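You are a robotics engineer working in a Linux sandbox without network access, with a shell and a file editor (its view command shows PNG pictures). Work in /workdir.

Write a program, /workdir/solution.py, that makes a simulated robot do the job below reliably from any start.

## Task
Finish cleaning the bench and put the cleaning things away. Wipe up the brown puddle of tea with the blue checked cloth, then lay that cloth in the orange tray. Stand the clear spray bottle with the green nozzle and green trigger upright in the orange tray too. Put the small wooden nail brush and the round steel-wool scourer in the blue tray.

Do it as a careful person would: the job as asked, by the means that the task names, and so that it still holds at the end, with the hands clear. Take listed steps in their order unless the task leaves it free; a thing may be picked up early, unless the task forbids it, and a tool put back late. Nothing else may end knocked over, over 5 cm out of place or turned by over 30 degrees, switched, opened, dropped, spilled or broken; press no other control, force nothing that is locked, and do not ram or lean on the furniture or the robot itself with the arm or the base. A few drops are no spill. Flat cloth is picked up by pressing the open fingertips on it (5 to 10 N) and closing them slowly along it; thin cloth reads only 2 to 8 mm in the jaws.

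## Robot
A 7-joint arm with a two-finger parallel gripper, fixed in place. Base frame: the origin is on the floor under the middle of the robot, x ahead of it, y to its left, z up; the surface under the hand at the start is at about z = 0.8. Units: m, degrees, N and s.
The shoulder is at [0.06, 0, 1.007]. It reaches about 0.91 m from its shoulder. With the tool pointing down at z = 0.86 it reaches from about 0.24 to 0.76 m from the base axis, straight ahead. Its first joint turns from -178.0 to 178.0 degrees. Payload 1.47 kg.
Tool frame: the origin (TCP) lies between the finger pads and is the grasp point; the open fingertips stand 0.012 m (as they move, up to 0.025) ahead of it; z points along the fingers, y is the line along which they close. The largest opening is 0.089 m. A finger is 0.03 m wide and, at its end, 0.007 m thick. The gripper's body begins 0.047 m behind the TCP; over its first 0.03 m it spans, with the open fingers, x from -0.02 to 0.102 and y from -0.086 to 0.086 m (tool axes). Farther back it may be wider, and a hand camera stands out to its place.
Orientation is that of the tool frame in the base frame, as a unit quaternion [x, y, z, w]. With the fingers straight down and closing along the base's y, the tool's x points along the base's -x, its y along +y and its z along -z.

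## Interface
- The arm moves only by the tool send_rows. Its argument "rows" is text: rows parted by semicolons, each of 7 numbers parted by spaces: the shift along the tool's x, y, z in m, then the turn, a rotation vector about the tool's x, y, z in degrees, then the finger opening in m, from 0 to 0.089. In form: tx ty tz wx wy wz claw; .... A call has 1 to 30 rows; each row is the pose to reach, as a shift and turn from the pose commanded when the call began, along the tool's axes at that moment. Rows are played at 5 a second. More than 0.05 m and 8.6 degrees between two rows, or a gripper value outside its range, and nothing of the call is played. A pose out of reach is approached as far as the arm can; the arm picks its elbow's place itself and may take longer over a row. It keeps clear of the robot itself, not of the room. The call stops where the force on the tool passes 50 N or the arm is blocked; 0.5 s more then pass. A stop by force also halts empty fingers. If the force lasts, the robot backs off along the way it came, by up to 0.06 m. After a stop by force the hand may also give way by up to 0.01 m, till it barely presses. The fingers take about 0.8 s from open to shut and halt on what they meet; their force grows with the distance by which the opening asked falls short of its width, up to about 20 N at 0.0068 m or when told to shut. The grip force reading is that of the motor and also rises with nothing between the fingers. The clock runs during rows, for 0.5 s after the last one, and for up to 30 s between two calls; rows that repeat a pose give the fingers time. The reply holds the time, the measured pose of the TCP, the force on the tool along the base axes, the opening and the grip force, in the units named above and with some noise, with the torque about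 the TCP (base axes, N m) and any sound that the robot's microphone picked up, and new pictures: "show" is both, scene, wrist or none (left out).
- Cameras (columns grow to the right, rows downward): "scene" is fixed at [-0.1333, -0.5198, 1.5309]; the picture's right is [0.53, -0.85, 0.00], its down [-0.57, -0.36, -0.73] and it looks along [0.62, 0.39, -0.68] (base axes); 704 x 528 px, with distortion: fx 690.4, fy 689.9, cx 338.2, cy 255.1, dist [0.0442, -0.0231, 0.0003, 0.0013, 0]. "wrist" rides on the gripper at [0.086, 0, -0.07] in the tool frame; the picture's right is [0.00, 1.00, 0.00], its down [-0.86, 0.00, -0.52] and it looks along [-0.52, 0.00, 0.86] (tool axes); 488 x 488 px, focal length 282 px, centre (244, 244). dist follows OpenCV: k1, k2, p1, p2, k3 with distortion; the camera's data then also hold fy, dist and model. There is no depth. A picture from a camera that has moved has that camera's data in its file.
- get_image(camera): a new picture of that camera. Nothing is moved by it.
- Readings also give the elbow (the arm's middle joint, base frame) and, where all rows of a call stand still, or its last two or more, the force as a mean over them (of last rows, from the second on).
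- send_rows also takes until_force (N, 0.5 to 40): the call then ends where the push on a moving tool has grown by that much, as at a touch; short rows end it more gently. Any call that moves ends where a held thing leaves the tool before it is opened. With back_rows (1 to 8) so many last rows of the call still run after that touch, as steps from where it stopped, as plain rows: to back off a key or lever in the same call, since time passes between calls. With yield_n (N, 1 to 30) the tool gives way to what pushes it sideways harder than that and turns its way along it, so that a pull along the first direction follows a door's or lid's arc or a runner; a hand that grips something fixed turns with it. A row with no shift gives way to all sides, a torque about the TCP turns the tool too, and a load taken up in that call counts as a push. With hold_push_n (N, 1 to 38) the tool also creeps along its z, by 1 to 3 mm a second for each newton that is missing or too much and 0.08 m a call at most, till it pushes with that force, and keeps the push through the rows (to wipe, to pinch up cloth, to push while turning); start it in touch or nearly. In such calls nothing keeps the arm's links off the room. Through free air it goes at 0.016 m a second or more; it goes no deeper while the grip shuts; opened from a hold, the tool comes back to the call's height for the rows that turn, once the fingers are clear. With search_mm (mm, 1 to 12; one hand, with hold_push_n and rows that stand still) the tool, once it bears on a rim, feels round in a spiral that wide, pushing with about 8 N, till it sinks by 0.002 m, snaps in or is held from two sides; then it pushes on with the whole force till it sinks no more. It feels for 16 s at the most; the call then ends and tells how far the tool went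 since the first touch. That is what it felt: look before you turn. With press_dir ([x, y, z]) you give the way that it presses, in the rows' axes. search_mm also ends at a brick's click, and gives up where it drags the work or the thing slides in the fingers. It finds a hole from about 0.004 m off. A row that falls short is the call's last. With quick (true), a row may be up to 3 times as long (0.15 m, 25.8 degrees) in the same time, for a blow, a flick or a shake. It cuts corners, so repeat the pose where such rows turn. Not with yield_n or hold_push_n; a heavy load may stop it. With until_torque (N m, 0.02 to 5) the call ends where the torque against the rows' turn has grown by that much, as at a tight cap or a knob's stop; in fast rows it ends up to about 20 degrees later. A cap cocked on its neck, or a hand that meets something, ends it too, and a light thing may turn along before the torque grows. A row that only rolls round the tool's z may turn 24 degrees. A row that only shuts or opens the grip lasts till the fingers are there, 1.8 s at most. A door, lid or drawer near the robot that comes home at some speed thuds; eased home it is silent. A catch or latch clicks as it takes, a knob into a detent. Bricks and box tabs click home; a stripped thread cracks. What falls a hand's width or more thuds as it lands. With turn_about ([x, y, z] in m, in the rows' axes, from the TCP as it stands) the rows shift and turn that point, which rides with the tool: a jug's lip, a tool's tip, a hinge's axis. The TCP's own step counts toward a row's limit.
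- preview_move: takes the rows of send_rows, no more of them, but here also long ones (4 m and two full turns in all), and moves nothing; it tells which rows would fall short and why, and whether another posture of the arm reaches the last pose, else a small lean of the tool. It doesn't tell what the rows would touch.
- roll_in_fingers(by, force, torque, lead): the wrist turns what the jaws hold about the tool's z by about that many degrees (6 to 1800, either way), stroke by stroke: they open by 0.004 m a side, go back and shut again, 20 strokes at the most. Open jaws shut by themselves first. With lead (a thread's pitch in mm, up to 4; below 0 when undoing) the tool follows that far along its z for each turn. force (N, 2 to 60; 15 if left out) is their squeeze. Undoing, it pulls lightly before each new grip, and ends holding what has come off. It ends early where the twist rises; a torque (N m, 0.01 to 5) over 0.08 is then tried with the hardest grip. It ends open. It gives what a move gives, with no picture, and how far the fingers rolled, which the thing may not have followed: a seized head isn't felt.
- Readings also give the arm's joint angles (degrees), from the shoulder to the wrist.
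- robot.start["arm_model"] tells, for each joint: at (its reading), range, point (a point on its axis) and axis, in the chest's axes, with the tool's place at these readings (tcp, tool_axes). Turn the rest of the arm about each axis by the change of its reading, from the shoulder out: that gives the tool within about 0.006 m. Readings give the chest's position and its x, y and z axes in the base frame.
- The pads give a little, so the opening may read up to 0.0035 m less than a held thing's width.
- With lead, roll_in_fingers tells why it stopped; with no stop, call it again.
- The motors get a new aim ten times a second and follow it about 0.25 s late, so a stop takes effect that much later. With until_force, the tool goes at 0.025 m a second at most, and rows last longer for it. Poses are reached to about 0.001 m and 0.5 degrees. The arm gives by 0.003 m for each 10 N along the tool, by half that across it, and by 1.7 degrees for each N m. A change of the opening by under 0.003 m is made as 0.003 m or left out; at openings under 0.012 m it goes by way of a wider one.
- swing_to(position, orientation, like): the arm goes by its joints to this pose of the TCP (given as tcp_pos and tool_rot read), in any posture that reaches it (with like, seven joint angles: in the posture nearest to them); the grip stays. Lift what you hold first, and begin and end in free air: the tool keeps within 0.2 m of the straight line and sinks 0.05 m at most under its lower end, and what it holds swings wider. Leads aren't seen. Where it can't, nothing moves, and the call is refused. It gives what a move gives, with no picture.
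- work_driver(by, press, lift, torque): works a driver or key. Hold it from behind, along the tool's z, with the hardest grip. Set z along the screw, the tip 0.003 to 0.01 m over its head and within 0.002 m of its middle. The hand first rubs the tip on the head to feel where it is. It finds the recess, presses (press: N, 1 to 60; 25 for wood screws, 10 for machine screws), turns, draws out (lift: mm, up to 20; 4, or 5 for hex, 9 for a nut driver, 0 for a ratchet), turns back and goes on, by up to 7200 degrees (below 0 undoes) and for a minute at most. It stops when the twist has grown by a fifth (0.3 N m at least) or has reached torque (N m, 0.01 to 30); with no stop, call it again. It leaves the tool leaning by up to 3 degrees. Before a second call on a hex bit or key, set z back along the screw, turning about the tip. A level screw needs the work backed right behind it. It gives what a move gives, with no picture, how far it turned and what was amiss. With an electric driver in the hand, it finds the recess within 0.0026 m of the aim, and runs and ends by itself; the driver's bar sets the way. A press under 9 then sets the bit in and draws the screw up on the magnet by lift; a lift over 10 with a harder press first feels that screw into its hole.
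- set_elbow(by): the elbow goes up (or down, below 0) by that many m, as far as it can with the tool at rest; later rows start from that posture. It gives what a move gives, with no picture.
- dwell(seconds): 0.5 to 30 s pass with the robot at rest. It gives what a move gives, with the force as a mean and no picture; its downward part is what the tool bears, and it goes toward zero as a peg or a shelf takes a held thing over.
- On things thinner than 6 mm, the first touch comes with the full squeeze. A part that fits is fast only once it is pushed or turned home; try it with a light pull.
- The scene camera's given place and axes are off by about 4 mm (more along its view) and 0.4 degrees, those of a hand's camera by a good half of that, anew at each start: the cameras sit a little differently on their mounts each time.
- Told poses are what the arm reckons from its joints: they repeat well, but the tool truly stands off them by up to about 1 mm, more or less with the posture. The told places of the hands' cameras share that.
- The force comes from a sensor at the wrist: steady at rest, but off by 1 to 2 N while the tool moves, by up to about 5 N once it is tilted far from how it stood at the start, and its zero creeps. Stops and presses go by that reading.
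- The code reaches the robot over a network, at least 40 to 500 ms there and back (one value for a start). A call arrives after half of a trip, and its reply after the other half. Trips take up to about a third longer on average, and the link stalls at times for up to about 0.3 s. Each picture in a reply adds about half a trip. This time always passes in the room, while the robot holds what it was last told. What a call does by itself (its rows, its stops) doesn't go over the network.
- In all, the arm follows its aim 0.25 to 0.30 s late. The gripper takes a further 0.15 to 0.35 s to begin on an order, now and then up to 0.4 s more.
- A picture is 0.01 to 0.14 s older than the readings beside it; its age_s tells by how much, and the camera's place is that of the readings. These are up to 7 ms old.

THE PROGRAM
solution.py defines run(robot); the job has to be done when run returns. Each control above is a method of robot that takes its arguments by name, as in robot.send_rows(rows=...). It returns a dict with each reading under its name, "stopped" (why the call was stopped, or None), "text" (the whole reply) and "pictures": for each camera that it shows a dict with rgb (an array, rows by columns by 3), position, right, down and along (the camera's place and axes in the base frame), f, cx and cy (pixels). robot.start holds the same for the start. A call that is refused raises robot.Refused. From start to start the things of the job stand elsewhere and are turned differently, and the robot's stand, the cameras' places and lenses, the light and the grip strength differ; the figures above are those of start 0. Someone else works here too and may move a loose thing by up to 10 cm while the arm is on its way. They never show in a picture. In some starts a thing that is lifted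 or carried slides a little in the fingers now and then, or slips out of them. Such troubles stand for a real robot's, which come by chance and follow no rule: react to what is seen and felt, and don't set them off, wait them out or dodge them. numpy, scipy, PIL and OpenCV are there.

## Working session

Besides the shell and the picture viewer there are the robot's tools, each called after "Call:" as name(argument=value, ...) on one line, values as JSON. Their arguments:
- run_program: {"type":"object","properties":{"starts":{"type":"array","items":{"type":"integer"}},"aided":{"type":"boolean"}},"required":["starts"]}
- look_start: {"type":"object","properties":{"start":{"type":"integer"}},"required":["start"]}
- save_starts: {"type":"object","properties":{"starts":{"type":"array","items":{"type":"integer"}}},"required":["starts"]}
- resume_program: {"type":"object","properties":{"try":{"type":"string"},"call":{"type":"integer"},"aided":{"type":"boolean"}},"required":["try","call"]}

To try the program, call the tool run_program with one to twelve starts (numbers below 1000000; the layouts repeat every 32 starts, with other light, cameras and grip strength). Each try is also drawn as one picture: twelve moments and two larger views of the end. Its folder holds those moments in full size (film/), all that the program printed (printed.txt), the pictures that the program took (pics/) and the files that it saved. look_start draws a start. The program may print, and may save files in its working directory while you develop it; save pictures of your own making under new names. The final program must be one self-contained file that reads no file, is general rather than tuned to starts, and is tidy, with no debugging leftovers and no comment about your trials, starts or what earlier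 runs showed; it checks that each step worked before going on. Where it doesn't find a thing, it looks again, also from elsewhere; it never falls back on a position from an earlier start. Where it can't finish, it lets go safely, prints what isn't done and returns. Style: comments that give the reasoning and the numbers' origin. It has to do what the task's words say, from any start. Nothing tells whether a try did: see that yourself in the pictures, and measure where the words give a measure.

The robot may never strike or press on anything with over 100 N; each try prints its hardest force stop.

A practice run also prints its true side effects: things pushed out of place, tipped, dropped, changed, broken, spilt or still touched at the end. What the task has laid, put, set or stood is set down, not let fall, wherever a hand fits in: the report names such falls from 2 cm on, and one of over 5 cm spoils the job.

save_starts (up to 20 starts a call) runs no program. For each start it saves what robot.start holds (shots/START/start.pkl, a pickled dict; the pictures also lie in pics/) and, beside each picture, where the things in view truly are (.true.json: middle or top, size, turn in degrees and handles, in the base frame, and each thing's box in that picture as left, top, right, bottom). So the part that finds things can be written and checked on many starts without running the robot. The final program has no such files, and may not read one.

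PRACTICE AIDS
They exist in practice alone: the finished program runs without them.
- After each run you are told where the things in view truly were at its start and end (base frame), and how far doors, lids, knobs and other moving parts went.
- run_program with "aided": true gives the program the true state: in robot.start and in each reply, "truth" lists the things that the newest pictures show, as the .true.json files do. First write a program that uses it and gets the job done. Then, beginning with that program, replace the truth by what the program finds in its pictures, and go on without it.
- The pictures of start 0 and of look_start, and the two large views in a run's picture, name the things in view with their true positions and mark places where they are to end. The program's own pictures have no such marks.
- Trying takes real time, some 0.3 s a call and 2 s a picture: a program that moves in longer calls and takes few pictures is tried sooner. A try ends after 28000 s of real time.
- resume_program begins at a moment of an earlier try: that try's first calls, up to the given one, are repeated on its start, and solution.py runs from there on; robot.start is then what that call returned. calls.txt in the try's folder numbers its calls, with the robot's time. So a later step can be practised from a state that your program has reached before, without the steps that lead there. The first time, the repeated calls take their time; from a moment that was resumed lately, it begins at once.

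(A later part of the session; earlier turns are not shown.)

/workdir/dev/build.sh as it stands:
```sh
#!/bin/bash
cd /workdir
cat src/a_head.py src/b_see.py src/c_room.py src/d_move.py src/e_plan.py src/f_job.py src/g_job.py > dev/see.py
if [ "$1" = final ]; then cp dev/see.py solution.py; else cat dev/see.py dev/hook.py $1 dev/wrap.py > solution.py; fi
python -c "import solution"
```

```bash
cd /workdir; cat src/g_job.py
```

```text
# --------------------------------------------------------------------------------------- the job

ATTEMPTS = 8              # at each step; a thing may slip several times running
ROLLS = 4                 # tries at righting the brush, before it is put away as it lies
ROLL = 58.0               # as far as the hand can roll with the brush's edge, not a finger, on the bench
SET_DOWN_RISE = 0.07      # a thing hovers this high over a tray's floor, so 0.02 over its rim
BOTTLE_GRIP = 0.245       # height of the TCP over the bottle's foot: the pads cover the head, clear of the trigger
CLOTH_OPENING = 0.055     # gathers a fold in the cloth's middle and leaves the rest to hang
CLOTH_HELD = (0.0012, 0.03)       # empty jaws read under 0.001, and the fold 0.006 to 0.008


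def poses_at(xy, z, yaw, lean=0.0, roll=0.0):
    """Poses from their parts, each of which is either one for all or one per pose."""
    return np.column_stack(np.broadcast_arrays(*np.asarray(xy).T, z, yaw, lean, roll))


def poses_from(xy, z, tools):
    angles = Rotation.from_matrix(tools * [1, -1, -1]).as_euler("ZYX", degrees=True) * [1, -1, 1]
    return poses_at(xy, z, *angles.T)


def nearest(balls, spots):
    """For each of many sets of balls, how far each spot is from them, as seen from above."""
    apart = spatial.distance.cdist(balls[..., :2].reshape(-1, 2), spots)
    return apart.reshape(*balls.shape[:2], len(spots)).min(1)


def best_of(approaches, what):
    if not approaches or approaches[0].clearance < -0.006:       # the shapes' own margins allow that much
        raise Mishap(f"there is no room for the hand to {what}")
    return approaches[0]


class Job:
    def __init__(self, robot):
        self.hand, self.room = Hand(robot), Room()
        self.planner = Planner(Arm(robot.start), self.hand, self.room)
        self.scout = Scout(robot.start, self.hand, self.room, self.planner)
        self.things = self.scout.things
        self.wiped = False        # whether the bench has been seen dry
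        self.taken = None         # the name of the thing that is on its way, and the approach that took it
        self.dropped = set()      # things that left the jaws without being set down
        self.rolls = 0            # how often the brush has been rolled over

    # ---- choosing grasps and places

    def balls(self, *openings):
        """The hand at one or more openings, with whatever it holds."""
        load = [] if self.hand.load is None else [self.hand.load.balls]
        return np.vstack([hand_balls(max(openings)), finger_balls(min(openings)), *load])

    def plan_pinch(self, cloth):
        """The jaws close across the cloth's narrow way, as near its middle as there is room."""
        def poses_of(samples):
            shift, turn = samples[:, :2] * np.abs(samples[:, :2]) * 0.04, samples[:, 3]
            yaw = cloth.yaw + 90 + 180 * np.round(samples[:, 2]) + turn
            return poses_at(cloth.xy + shift, BENCH + 0.026, yaw), (norm(shift) / 0.015) ** 2 + (turn / 40) ** 2

        balls = self.balls(CLOTH_OPENING, 0.0)
        return best_of(self.planner.approaches(poses_of, [-1, -1, 0, -60], [1, 1, 1, 60], balls, 0.1, 400),
                       "pinch the cloth")

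    def plan_bottle_grasp(self, bottle):
        def poses_of(samples):
            yaw = bottle.yaw + 180 * np.round(samples[:, 0])
            return poses_at(bottle.xy, BENCH + BOTTLE_GRIP, yaw), np.abs(wrap(yaw - azimuth(bottle.xy))) / 180

        return best_of(self.planner.approaches(poses_of, [0], [1], self.balls(KINDS["bottle"].opening), 0.08, 30),
                       "take the bottle")

    def plan_low_grasp(self, name, thing, lean):
        """A grasp from above on the brush or the scourer, leaning about as its place in the tray needs."""
        def poses_of(samples):
            along, turn, tilt, roll = samples.T
            yaw = thing.yaw + 180 * np.round(turn / 180) if name == "brush" else azimuth(thing.xy) + turn
            poses = poses_at(thing.xy + np.outer(along, spin(thing.yaw)[:2, 0]), 0.0, yaw, tilt, roll)
            poses[:, 2] = BENCH + 0.005 - lowest(finger_balls(0.04), poses)
            way = frames(poses)[..., 2]       # the middle of the pads goes to the thing's upper half
            poses[:, :2] -= way[:, :2] * ((BENCH + 0.021 - poses[:, 2]) / way[:, 2])[:, None]
            return poses, ((along / 0.025) ** 2 + ((tilt - lean) / 25) ** 2 + (roll / 9) ** 2
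                           + (wrap(yaw - azimuth(thing.xy)) / 150) ** 2)

        reach = 0.022 if name == "brush" else 0.0
        return best_of(self.planner.approaches(poses_of, [-reach, -180, -30, -22], [reach, 180, 46, 22],
                                               self.balls(KINDS[name].opening, 0.04), 0.08), f"take the {name}")

    def plan_edge_grasp(self, brush):
        """A grasp on no more than the top third of a fallen brush, so that it can be stood on a lower edge."""
        def poses_of(samples):
            along, turn, lean = samples.T
            yaw = brush.yaw + 180 * np.round(turn)
            poses = poses_at(brush.xy + np.outer(along, spin(brush.yaw)[:2, 0]), 0.0, yaw, lean)
            poses[:, :2] -= fingertip(0.035) * frames(poses)[:, :2, 2]
            poses[:, 2] = BENCH + 0.024 - lowest(finger_balls(0.035), poses)
            return poses, (along / 0.015) ** 2 + (lean / 15) ** 2 + (wrap(yaw - azimuth(brush.xy)) / 150) ** 2

        return best_of(self.planner.approaches(poses_of, [-0.015, 0, -20], [0.015, 1, 30],
                                               self.balls(KINDS["brush"].opening, 0.035), 0.07, 400), "take the brush")

    def plan_roll(self, bristles):
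        """A bare place in the middle of the bench to stand the held brush on edge.

        `bristles` is the side toward which it is to be rolled, in the tool's axes.
        """
        load = self.hand.load
        along = np.cross(bristles, load.upward)
        lie = np.column_stack([along, bristles, load.upward])        # the brush's axes in the tool's

        def poses_of(samples):
            direction, distance, turn = samples.T
            direction = self.scout.ahead + direction
            brush = spin(direction + turn) @ Rotation.from_euler("x", -ROLL, degrees=True).as_matrix()
            poses = poses_from(SHOULDER + distance[:, None] * spin(direction)[:, :2, 0], 0.0, brush @ lie.T)
            poses[:, 2] = BENCH + CARRY_HEIGHT - lowest(load.balls, poses)
            return poses, (norm(poses[:, :2] - self.hand.pose[:2]) / 0.3) ** 2

        return best_of(self.planner.approaches(poses_of, [-30, 0.36, -180], [20, 0.56, 180],
                                               self.balls(0.045, self.hand.gap) + [0, 0, 0, 0.02], 0.001),
                       "roll the brush")

    def plan_places(self, name, tray, load, release, spot_cost=None, free_lean=False):
        """Ways to set a load down in a tray, best first.

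        `spot_cost` rates where its balls come to lie.  With `free_lean` the load is not yet in the
        jaws, and can still be taken at whatever lean suits its place.
        """
        tray = self.things[tray]
        hand, fingers = hand_balls(release), finger_balls(0.04 if free_lean else self.hand.gap)

        def poses_of(samples):
            turn, lean, roll = samples[:, 2:].T
            poses = poses_at((0.0, 0.0), 0.0, azimuth(tray.xy) + turn, lean, roll)
            level = poses * [1, 1, 1, 1, 0, 0] if free_lean else poses
            poses[:, 2] = TRAY_FLOOR - np.minimum(lowest(load.balls, level), lowest(fingers, poses) - 0.002)
            spots = tray.place(np.pad(samples[:, :2], ((0, 0), (0, 1))))
            poses[:, :2] = (spots - frames(level) @ load.middle)[:, :2]
            tilt = np.degrees(np.arccos(np.clip((frames(level) @ load.upward)[:, 2], -1, 1)))
            cost = (tilt / (14 if name == "brush" else 22)) ** 2 + (turn / 200) ** 2
            if free_lean:
                cost += (lean / 35) ** 2 + (roll / 16) ** 2
            # Clear things such as the jug do not show in the map, so the hand's low parts stay over the tray.
            parts = carried(hand, poses)
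            beyond = (box_distance(tray.local(parts), TRAY_OUTER) + hand[:, 3]) * (parts[..., 2] < BENCH + 0.17)
            cost += (2.5 * ramp(beyond.max(1), 0.0, 0.1)) ** 2
            return poses, cost + (spot_cost(carried(load.balls, poses), spots) if spot_cost else 0.0)

        play = 1.0 if name in ("brush", "scourer") else 0.0      # the bottle must stay upright, the cloth hangs
        inner = TRAY_INNER - 0.02
        return self.planner.approaches(poses_of, [*-inner, -160, -15 * play, -25 * play],
                                       [*inner, 160, 46 * play, 25 * play],
                                       np.vstack([hand, fingers, load.balls]), SET_DOWN_RISE, 3000)

    def rehearse(self, name, spot_cost=None):
        """Ways to set the brush or the scourer in the blue tray, before it has been taken."""
        load = Load.grasped(KINDS[name].balls, Thing(np.zeros(2)), BENCH, np.array([0, 0, BENCH + 0.03, 0, 0, 0]))
        return self.plan_places(name, "blue", load, KINDS[name].release, spot_cost, free_lean=True)

    def room_for_scourer(self):
        """A cost for the brush's places: that of the best place each leaves for the scourer and the fingers."""
        later = self.rehearse("scourer")[:200]
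        poses, costs = np.array([way.pose for way in later]), np.array([way.cost for way in later])
        fingers = carried(np.array([(0, side * 0.052, 0.005) for side in (-1, 1)]), poses)[..., :2]

        def spot_cost(balls, _):
            clearance = np.min([nearest(balls, poses[:, :2]) - SCOURER_RADIUS - 0.003,
                                *(nearest(balls, fingers[:, side]) - 0.015 for side in (0, 1))], 0) - 0.009
            return (costs + crowding(clearance) / 2).min(1)

        return lambda balls, spots: spot_cost(balls[:, ::2], spots)

    # ---- moving, taking and setting down

    def travel(self, approach):
        """Go to an approach's hover pose."""
        balls = self.balls(self.hand.gap, self.hand.gap if self.hand.load else self.hand.opening)
        path, clearance = self.planner.route(approach.hover, balls)
        here = self.planner.assess(self.hand.pose[None, None], balls, 1)[0].item()
        if clearance < min(here, approach.clearance, 0.0) - 0.004:
            raise Mishap("there is no clear way for the arm")
        self.hand.move(*path)

    def hover_over(self, name, thing, plan, opening):
        """Plan the way to a thing and go to its hover pose.  Returns the plan and a picture from there."""
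        self.room.balls.pop(name, None)       # the thing itself is meant to be touched
        try:
            approach = plan(thing)
        finally:
            self.scout.note(name, thing)
        self.hand.opening = opening
        self.travel(approach)
        return approach, [self.hand.look()]

    def home_in(self, name, plan, opening):
        """Hover over a thing, correct the aim by a last look, and follow the thing if it has been moved."""
        fallen = self.things[name].fallen
        for _ in range(3):
            thing = self.scout.locate(name)
            if thing.fallen != fallen:
                break
            approach, view = self.hover_over(name, thing, plan, opening)
            if name == "cloth":               # large and soft, so it needs no fine aim
                seen = self.scout.find(name, view, thing.xy, 0.15)
                if seen is not None and norm(seen.xy - thing.xy) < 0.02:
                    return approach
                continue
            seen = self.scout.find(name, view, thing.xy, 0.02) if fallen else KINDS[name].near.confirm(view, thing)
            if seen is None or seen.fallen != fallen or norm(seen.xy - thing.xy) > (0.02 if fallen else 0.01):
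                continue
            if fallen:                        # only from this near is it plain which side the bristles are on
                return self.hover_over(name, seen, plan, opening)[0]
            shift = np.append(seen.xy - thing.xy, 0.0)
            self.scout.note(name, Thing(seen.xy, thing.yaw))
            self.hand.move(shifted(approach.hover, shift))
            return replace(approach, pose=shifted(approach.pose, shift), hover=shifted(approach.hover, shift))
        raise Mishap(f"the {name} does not stay put")

    def check_place(self, name):
        if not self.scout.is_in_place(name):
            raise Mishap(f"the {name}{' tray' * (name in TRAYS)} is no longer where it was")

    def check_hold(self, name, least, most):
        if not least < self.hand.gap < most:
            raise Mishap(f"the jaws do not hold the {name}")

    def take(self, name, plan):
        kind = KINDS[name]
        approach = self.home_in(name, plan, kind.opening)
        if self.hand.feel(approach.pose, 3.0) and self.hand.pose[2] - approach.pose[2] > 0.006:
            self.hand.move(approach.hover)
            raise Mishap(f"the fingers met something on their way round the {name}")
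        self.check_place(name)
        self.hand.grip(0.0, 8)
        self.check_hold(name, 0.015, kind.widest)
        self.hand.load = Load.grasped(kind.balls, self.things[name], BENCH, self.hand.pose)
        self.taken = name, approach
        del self.room.balls[name]
        way = approach.hover - approach.pose
        self.hand.move(approach.pose + way * CARRY_HEIGHT / way[2], step=0.01)
        self.check_hold(name, 0.015, kind.widest)

    def lower(self, approach):
        """Lower the load until something bears it.  Returns how far above its planned place that was."""
        up = (approach.hover - approach.pose) / (approach.hover - approach.pose)[2]
        if not self.hand.feel(approach.pose + 0.025 * up, 2.0):
            self.hand.feel(approach.pose - 0.015 * up, 2.0, 0.003)
        return self.hand.pose[2] - approach.pose[2]

    def set_down(self, name, approaches):
        """Set the load on a tray's floor, let go, and back off the way the hand came.

        The floor is met within 0.005 m of the plan.  An earlier touch is a wall or a neighbour, and
        another place is tried, or the load has slid in the jaws, and it has to be taken afresh.
        """
        kind = KINDS[name]
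        for _ in range(3):
            approach = best_of(approaches, f"put the {name} down")
            self.travel(approach)
            self.check_place(kind.tray)
            if self.lower(approach) < 0.012:
                self.release(name, kind.release, approach.hover)
                return
            self.hand.move(approach.hover, step=0.015)
            approaches = [other for other in approaches if norm(other.pose[:2] - approach.pose[:2]) > 0.015]
        raise Mishap(f"the {name} met something above the tray's floor")

    def release(self, name, opening, away, step=0.012):
        pose, load = self.hand.pose, self.hand.load
        self.things[name] = Thing(carried(load.middle[None], pose)[0, :2])
        if name in KINDS:
            self.room.balls[name] = np.column_stack([carried(load.balls, pose), load.balls[:, 3]])
        self.hand.grip(opening, 6)
        self.hand.load = self.taken = None
        self.hand.move(away, step=step)

    # ---- the cloth

    def pinch_cloth(self):
        approach = self.home_in("cloth", self.plan_pinch, CLOTH_OPENING)
        if not self.hand.feel(shifted(approach.pose, -0.012 * UP), 5.0):
            raise Mishap("the fingers found nothing to press on")
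        self.check_place("cloth")
        self.hand.send([self.hand.pose] * 5, hold_push_n=7)         # the task gives 5 to 10 N
        self.hand.grip(0.0, 18, hold_push_n=7)
        pose = self.hand.pose
        self.hand.load = Load.grasped(BUNDLE_BALLS, Thing(pose[:2], pose[3]), pose[2] - BUNDLE_DROP, pose)
        self.taken = "cloth", approach
        self.hand.move(approach.hover, step=0.012)
        self.check_hold("cloth", *CLOTH_HELD)

    def wipe(self, patch):
        """Press the cloth on a patch of tea and rub in a spiral, out to its edge and back."""
        middle = (patch.min(0) + patch.max(0)) / 2
        size = float(np.clip(norm(patch - middle).max() - 0.015, 0.012, 0.035))      # the bundle spreads by 0.03

        def poses_of(samples):
            yaw = azimuth(middle) + samples[:, 0]
            return poses_at(middle, BENCH + BUNDLE_DROP, yaw), (wrap(yaw - self.hand.pose[3]) / 200) ** 2

        approach = self.planner.approaches(poses_of, [-160], [160], self.balls(0.0) + [0, 0, 0, size], 0.03, 90)[0]
        self.travel(approach)
        if not self.hand.feel(shifted(approach.pose, -0.06 * UP), 4.0):
            raise Mishap("the cloth did not meet the bench")
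        for share in np.split(np.linspace(0, 1, 57)[1:], 2):        # three turns, in two calls
            reach = size * np.minimum(1.0, 3 * np.minimum(share, 1 - share))
            poses = np.tile(self.hand.pose, (len(share), 1))
            poses[:, :2] = middle + reach[:, None] * spin(3 * 360 * share)[:, :2, 0]
            if self.hand.send(poses, hold_push_n=6):
                raise Mishap(self.hand.reading["stopped"])
        self.hand.move(approach.hover, step=0.015)
        self.check_hold("cloth", *CLOTH_HELD)

    def look_past_cloth(self):
        """The tea that is left, as seen with the cloth in the jaws from just in front of the puddle."""
        def poses_of(samples):
            yaw = azimuth(self.scout.spill) + samples[:, 0]
            return (poses_at(self.scout.spill - 0.13 * spin(yaw)[:, :2, 0], BENCH + 0.13, yaw, 22.0),
                    (wrap(yaw - self.hand.pose[3]) / 120) ** 2)

        self.travel(self.planner.approaches(poses_of, [-160], [160], self.balls(0.0), 0.001, 90)[0])
        return self.scout.tea_left([self.hand.look()])

    def lay_cloth(self, clear_of_cloths):
        """Lay the cloth beside the one that is in the orange tray, leaving room for the bottle."""
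        tray = self.things["orange"]
        spots = tray.place(grid((0, 0), 0.075, 0.005).reshape(-1, 3))
        room = np.minimum(clear_of_cloths(spots), -box_distance(tray.local(spots), TRAY_INNER))
        spots, room = spots[room > 0.03, :2], room[room > 0.03]

        def spot_cost(balls, _):
            left = np.minimum(nearest(balls[:, ::2], spots) - 0.03, room).max(1, initial=0.0)
            return (4 * tightness(left - BOTTLE_RADIUS, 0.01)
                    + 0.5 * tightness(clear_of_cloths(balls).min(1) - 0.02, 0.015))

        approach = best_of(self.plan_places("cloth", "orange", self.hand.load, 0.03, spot_cost), "lay the cloth")
        self.travel(approach)
        self.check_place("orange")
        self.hand.feel(shifted(approach.pose, -0.05 * UP), 2.0)      # until the fingers press it on the floor
        self.release("cloth", 0.03, approach.hover)

    # ---- the steps: each returns True once a fresh look shows it done, and else does the next thing needed

    def is_put_away(self, name, tray):
        """What has fallen into its tray by itself is taken up once more, to be set down properly."""
        thing, dropped = self.scout.locate(name), name in self.dropped
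        self.dropped.discard(name)
        return self.scout.in_tray(name, tray) and not dropped and not (thing.fallen and self.rolls < ROLLS)

    def clean_up(self):
        scout = self.scout
        if scout.spill is None:
            scout.survey()
            if scout.spill is None:
                raise Lost("the puddle is nowhere to be seen")
        tea = [] if self.wiped else scout.tea_left([scout.look_from(overview(scout.spill, a)) for a in (10, -10)])
        if self.is_put_away("cloth", "orange") and not tea:
            self.wiped = True
            return True
        clear_of_cloths = scout.free_floor()
        self.pinch_cloth()
        tea = tea or self.look_past_cloth()       # the cloth may have been lying on some
        for _ in range(4):
            if tea:
                self.wipe(tea[0])
                tea = self.look_past_cloth()
        self.lay_cloth(clear_of_cloths)
        return False

    def stand_bottle(self):
        if self.is_put_away("bottle", "orange"):
            return True
        clear_of_cloths = self.scout.free_floor()
        self.take("bottle", self.plan_bottle_grasp)
        lane = Thing(SHOULDER, azimuth(self.things.get("blue", self.things["orange"]).xy))

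        def spot_cost(balls, spots):
            sideways = np.abs(lane.local(balls)[..., 1]).min(1)      # the arm has yet to pass on its way to the blue tray
            return 3 * tightness(clear_of_cloths(spots) - BOTTLE_RADIUS, 0.008) + 0.5 * tightness(sideways - 0.1, 0.05)

        self.set_down("bottle", self.plan_places("bottle", "orange", self.hand.load, KINDS["bottle"].release, spot_cost))
        return False

    def roll_brush(self):
        """Give a fallen brush a quarter turn: from its back onto its side, or from its side onto its bristles.

        The hand stands it on a long edge, past the balance, and draws off level: rising, it would
        take the brush along, wedged between the fingers.
        """
        hand = self.hand
        self.rolls += 1
        self.take("brush", self.plan_edge_grasp)
        approach = self.plan_roll(spin(self.things["brush"].yaw)[:, 1] @ hand.tool)
        self.travel(approach)
        if not hand.feel(shifted(approach.pose, -0.035 * UP), 2.0, 0.0015):
            raise Mishap("the brush did not meet the bench")
        pose, width = hand.pose, hand.gap
        away = -hand.tool[:, 2] * [1, 1, 0] / norm(hand.tool[:2, 2])
        self.release("brush", width + 0.007, shifted(pose, 0.045 * away), 0.003)
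        hand.move(shifted(hand.pose, 0.03 * UP))
        hand.grip(0.06, 3)

    def put_away(self, name):
        if self.is_put_away(name, "blue"):
            return True
        if self.things[name].fallen and self.rolls < ROLLS:
            self.roll_brush()
            return False
        self.scout.note_blue_bottle(self.scout.look_into("blue", 8))

        self.room.balls.pop(name)
        spot_cost = self.room_for_scourer() if name == "brush" and not self.scout.in_tray("scourer", "blue") else None
        lean = self.rehearse(name, spot_cost)[0].pose[4]
        self.take(name, lambda thing: self.plan_low_grasp(name, thing, lean))
        self.set_down(name, self.plan_places(name, "blue", self.hand.load, KINDS[name].release, spot_cost))
        return False

    # ---- putting it together

    def let_go(self):
        """Put what the jaws still hold back where it came from, or else right here, and free the hand."""
        hand = self.hand
        if self.taken is not None:
            name, origin = self.taken
            if hand.load is not None and hand.gap > CLOTH_HELD[0]:
                with contextlib.suppress(Mishap):
                    self.travel(origin)
                with contextlib.suppress(Mishap):
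                    hand.feel(np.array([*hand.pose[:2], BENCH, *hand.pose[3:]]), 2.0)
            if hand.load is None:
                self.dropped.add(name)
            self.scout.note(name, Thing(hand.pose[:2], hand.pose[3]))
        hand.load = self.taken = None
        if hand.pose[2] < HIGH - 0.01:
            if hand.opening == 0:
                hand.grip(min(OPEN, hand.gap + 0.035), 5)
            with contextlib.suppress(Mishap):
                hand.move(shifted(hand.pose, -0.06 * hand.tool[:, 2]), step=0.015)

    def attempt(self, what, step):
        """Work at a step until it is seen to be done.  Returns whether it was."""
        searches = 0
        for _ in range(ATTEMPTS):
            try:
                if step():
                    return True
            except Mishap as mishap:
                print(f"While trying to {what}: {mishap}")
                self.let_go()
                searches += isinstance(mishap, Lost)
                if searches == 2:
                    break
        return False

    def do(self):
        steps = {"wipe up the tea and lay the cloth in the orange tray": self.clean_up,
                 "stand the bottle in the orange tray": self.stand_bottle,
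                 "put the nail brush in the blue tray": lambda: self.put_away("brush"),
                 "put the scourer in the blue tray": lambda: self.put_away("scourer")}
        for _ in range(2):        # the second round makes sure that no step has undone an earlier one
            undone = [what for what, step in steps.items() if not self.attempt(what, step)]
        with contextlib.suppress(Mishap):
            self.scout.rise()
        print("Not done: " + "; ".join(undone) if undone else "All done.")


def run(robot):
    Job(robot).do()
```

```bash
cd /workdir; dev/build.sh && echo ok; cat dev/hook.py dev/wrap.py; cat dev/lg.sh dev/moved.py; ls runs | tail -30
```

```text
ok


def _hook(spy):
    import functools
    def show(v):
        if isinstance(v,Thing): return 'Thing(%.3f %.3f y%.0f s%.2f)%s'%(*v.xy,v.yaw,v.score,' FALLEN'*v.fallen)
        if isinstance(v,Approach): return 'App(%s hov%s cost %.2f clear %.3f)'%(v.pose,v.hover[:3],v.cost,v.clearance)
        if isinstance(v,list) and v and isinstance(v[0],Approach): return show(v[0])
        if isinstance(v,list) and v and isinstance(v[0],np.ndarray): return str([(len(p),p.mean(0)) for p in v])
        if isinstance(v,tuple): return 'n%d z %s clear %.3f'%(len(v[0]),' '.join('%.0f'%(1000*z-800) for z in v[0][::max(1,len(v[0])//8),2]),v[1])
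        return str(v)[:80]
    def trace(cls,name,pre=False):
        if not hasattr(cls,name): return
        f=getattr(cls,name)
        @functools.wraps(f)
        def g(self,*a,**k):
            tag=name+' '+' '.join(x for x in a if isinstance(x,str))
            if pre: spy.note('==',tag)
            t=_tm.process_time()
            try: r=f(self,*a,**k)
            except Mishap as e:
                if pre and name in('clean_up','stand_bottle','put_away'): spy.note('!! MISHAP',tag,e)
                raise
            if not pre: spy.note('  >',tag,show(r),'%.1fs'%(_tm.process_time()-t))
            return r
        setattr(cls,name,g)
    for n in ('find','find_tea','is_in_place'): trace(Scout,n)
    for n in ('home_in','lower'): trace(Job,n)
    for n in ('approaches','route'): trace(Planner,n)
    trace(View,'share')
    trace(Scout,'survey',True)
    for n in ('clean_up','stand_bottle','put_away','let_go','take','set_down','wipe','pinch_cloth','lay_cloth','roll_brush','raise_bottle'): trace(Job,n,True)


# ======================= development logging (not part of the final program)
import pickle as _pk, time as _tm, traceback as _tb
class _Spy:
    def __init__(s,robot):
        s.r=robot; s.start=robot.start; s.Refused=robot.Refused; s.log=open('log.txt','w'); s.calls=[]; s.last=robot.start; s.n=0; s.t0=_tm.time()
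        s.calls.append(('start',{}, {k:v for k,v in robot.start.items()}))
    def note(s,*a):
        print(*a,file=s.log,flush=True)
    def __getattr__(s,name):
        f=getattr(s.r,name)
        def g(**kw):
            try: r=f(**kw)
            except s.Refused as e:
                s.note('REFUSED',name,e); raise
            s.n+=1; s.calls.append((name,kw,r))
            if name=='get_image': s.note(s.n,'image',kw.get('camera')); s.calls[-1][2]['reading']={k:v for k,v in s.last.items() if k!='pictures'}
            elif 'tcp_pos' in r:
                s.last=r; o={k:v for k,v in kw.items() if k not in('rows','position','orientation','like')}
                s.note(s.n,name,kw['rows'].count(';')+1 if 'rows' in kw else '',o or '','t',r['time'],'p',r['tcp_pos'],'F',r['wrist_force'],'gap',r['finger_gap'],'q',[round(v) for v in r['joint angles']],'STOP '+r['stopped'][:150] if r['stopped'] else '', ' '.join(l for l in r['text'].split('\n') if 'sound' in l or 'heard' in l))
            return r
        return g
_run=run
def run(robot):
    global _spy
    _spy=_Spy(robot); np.set_printoptions(precision=3,suppress=True,linewidth=200)
    try:
        if '_hook' in globals(): _hook(_spy)
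        _run(_spy)
    except Exception:
        _spy.note(_tb.format_exc()); print(_tb.format_exc()[-600:])
    finally:
        _spy.note('real',round(_tm.time()-_spy.t0)); _pk.dump(_spy.calls,open('calls.pkl','wb'))
#!/bin/bash
# condensed log: dev/lg.sh run [from] [to]
grep -v -E "^[0-9]+ (swing_to|send_rows 2 )" /workdir/runs/$1/log.txt | sed -e 's/q \[.*\] *$//' -e 's/stopped in row/row/' -e 's/the force on the tool changed by as much as was asked.*/touch/' | sed -n "${2:-1},${3:-400}p" | cut -c1-210
import sys,re,glob,numpy as np
for d in sorted(glob.glob('runs/'+sys.argv[1]+'_start*')):
    last={}; out=[]; 
    for l in open(d+'/log.txt'):
        m=re.search(r'> find (\w+) Thing\((\S+) (\S+) y(\S+) s(\S+)\)',l)
        if 'MISHAP' in l and ('put_away' in l or 'stand_bottle' in l or 'clean_up' in l): out.append('!'+l.split('MISHAP')[1].strip()[:50]); last={k:v for k,v in last.items() if k in('orange','blue')}
        if l.startswith('== set_down'): last.pop(l.split()[2],None)
        if l.startswith('== pinch'): pin=True
        if l.startswith('== wipe'): last.pop('cloth',None)
        if m:
            p=np.array([float(m[2]),float(m[3])])
            if m[1] in last and np.linalg.norm(p-last[m[1]])>0.015: out.append('%s moved %.3f'%(m[1],np.linalg.norm(p-last[m[1]])))
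            last[m[1]]=p
        if re.search(r'> find \w+ None',l): out.append(l.split('>')[1].strip())
    print(d[5:],'wipes',open(d+'/log.txt').read().count('== wipe'),out)
011_start15
011_start2
011_start21
011_start4
011_start5
011_start6
011_start9
012_start9
014_start9
015_start9
016_start9
017_start16
017_start17
017_start18
017_start20
017_start23
017_start25
018_start6
019_start6
020_start6
021_start6
022_start9
023_start12
023_start21
023_start26
023_start28
023_start29
023_start30
023_start31
023_start7
```

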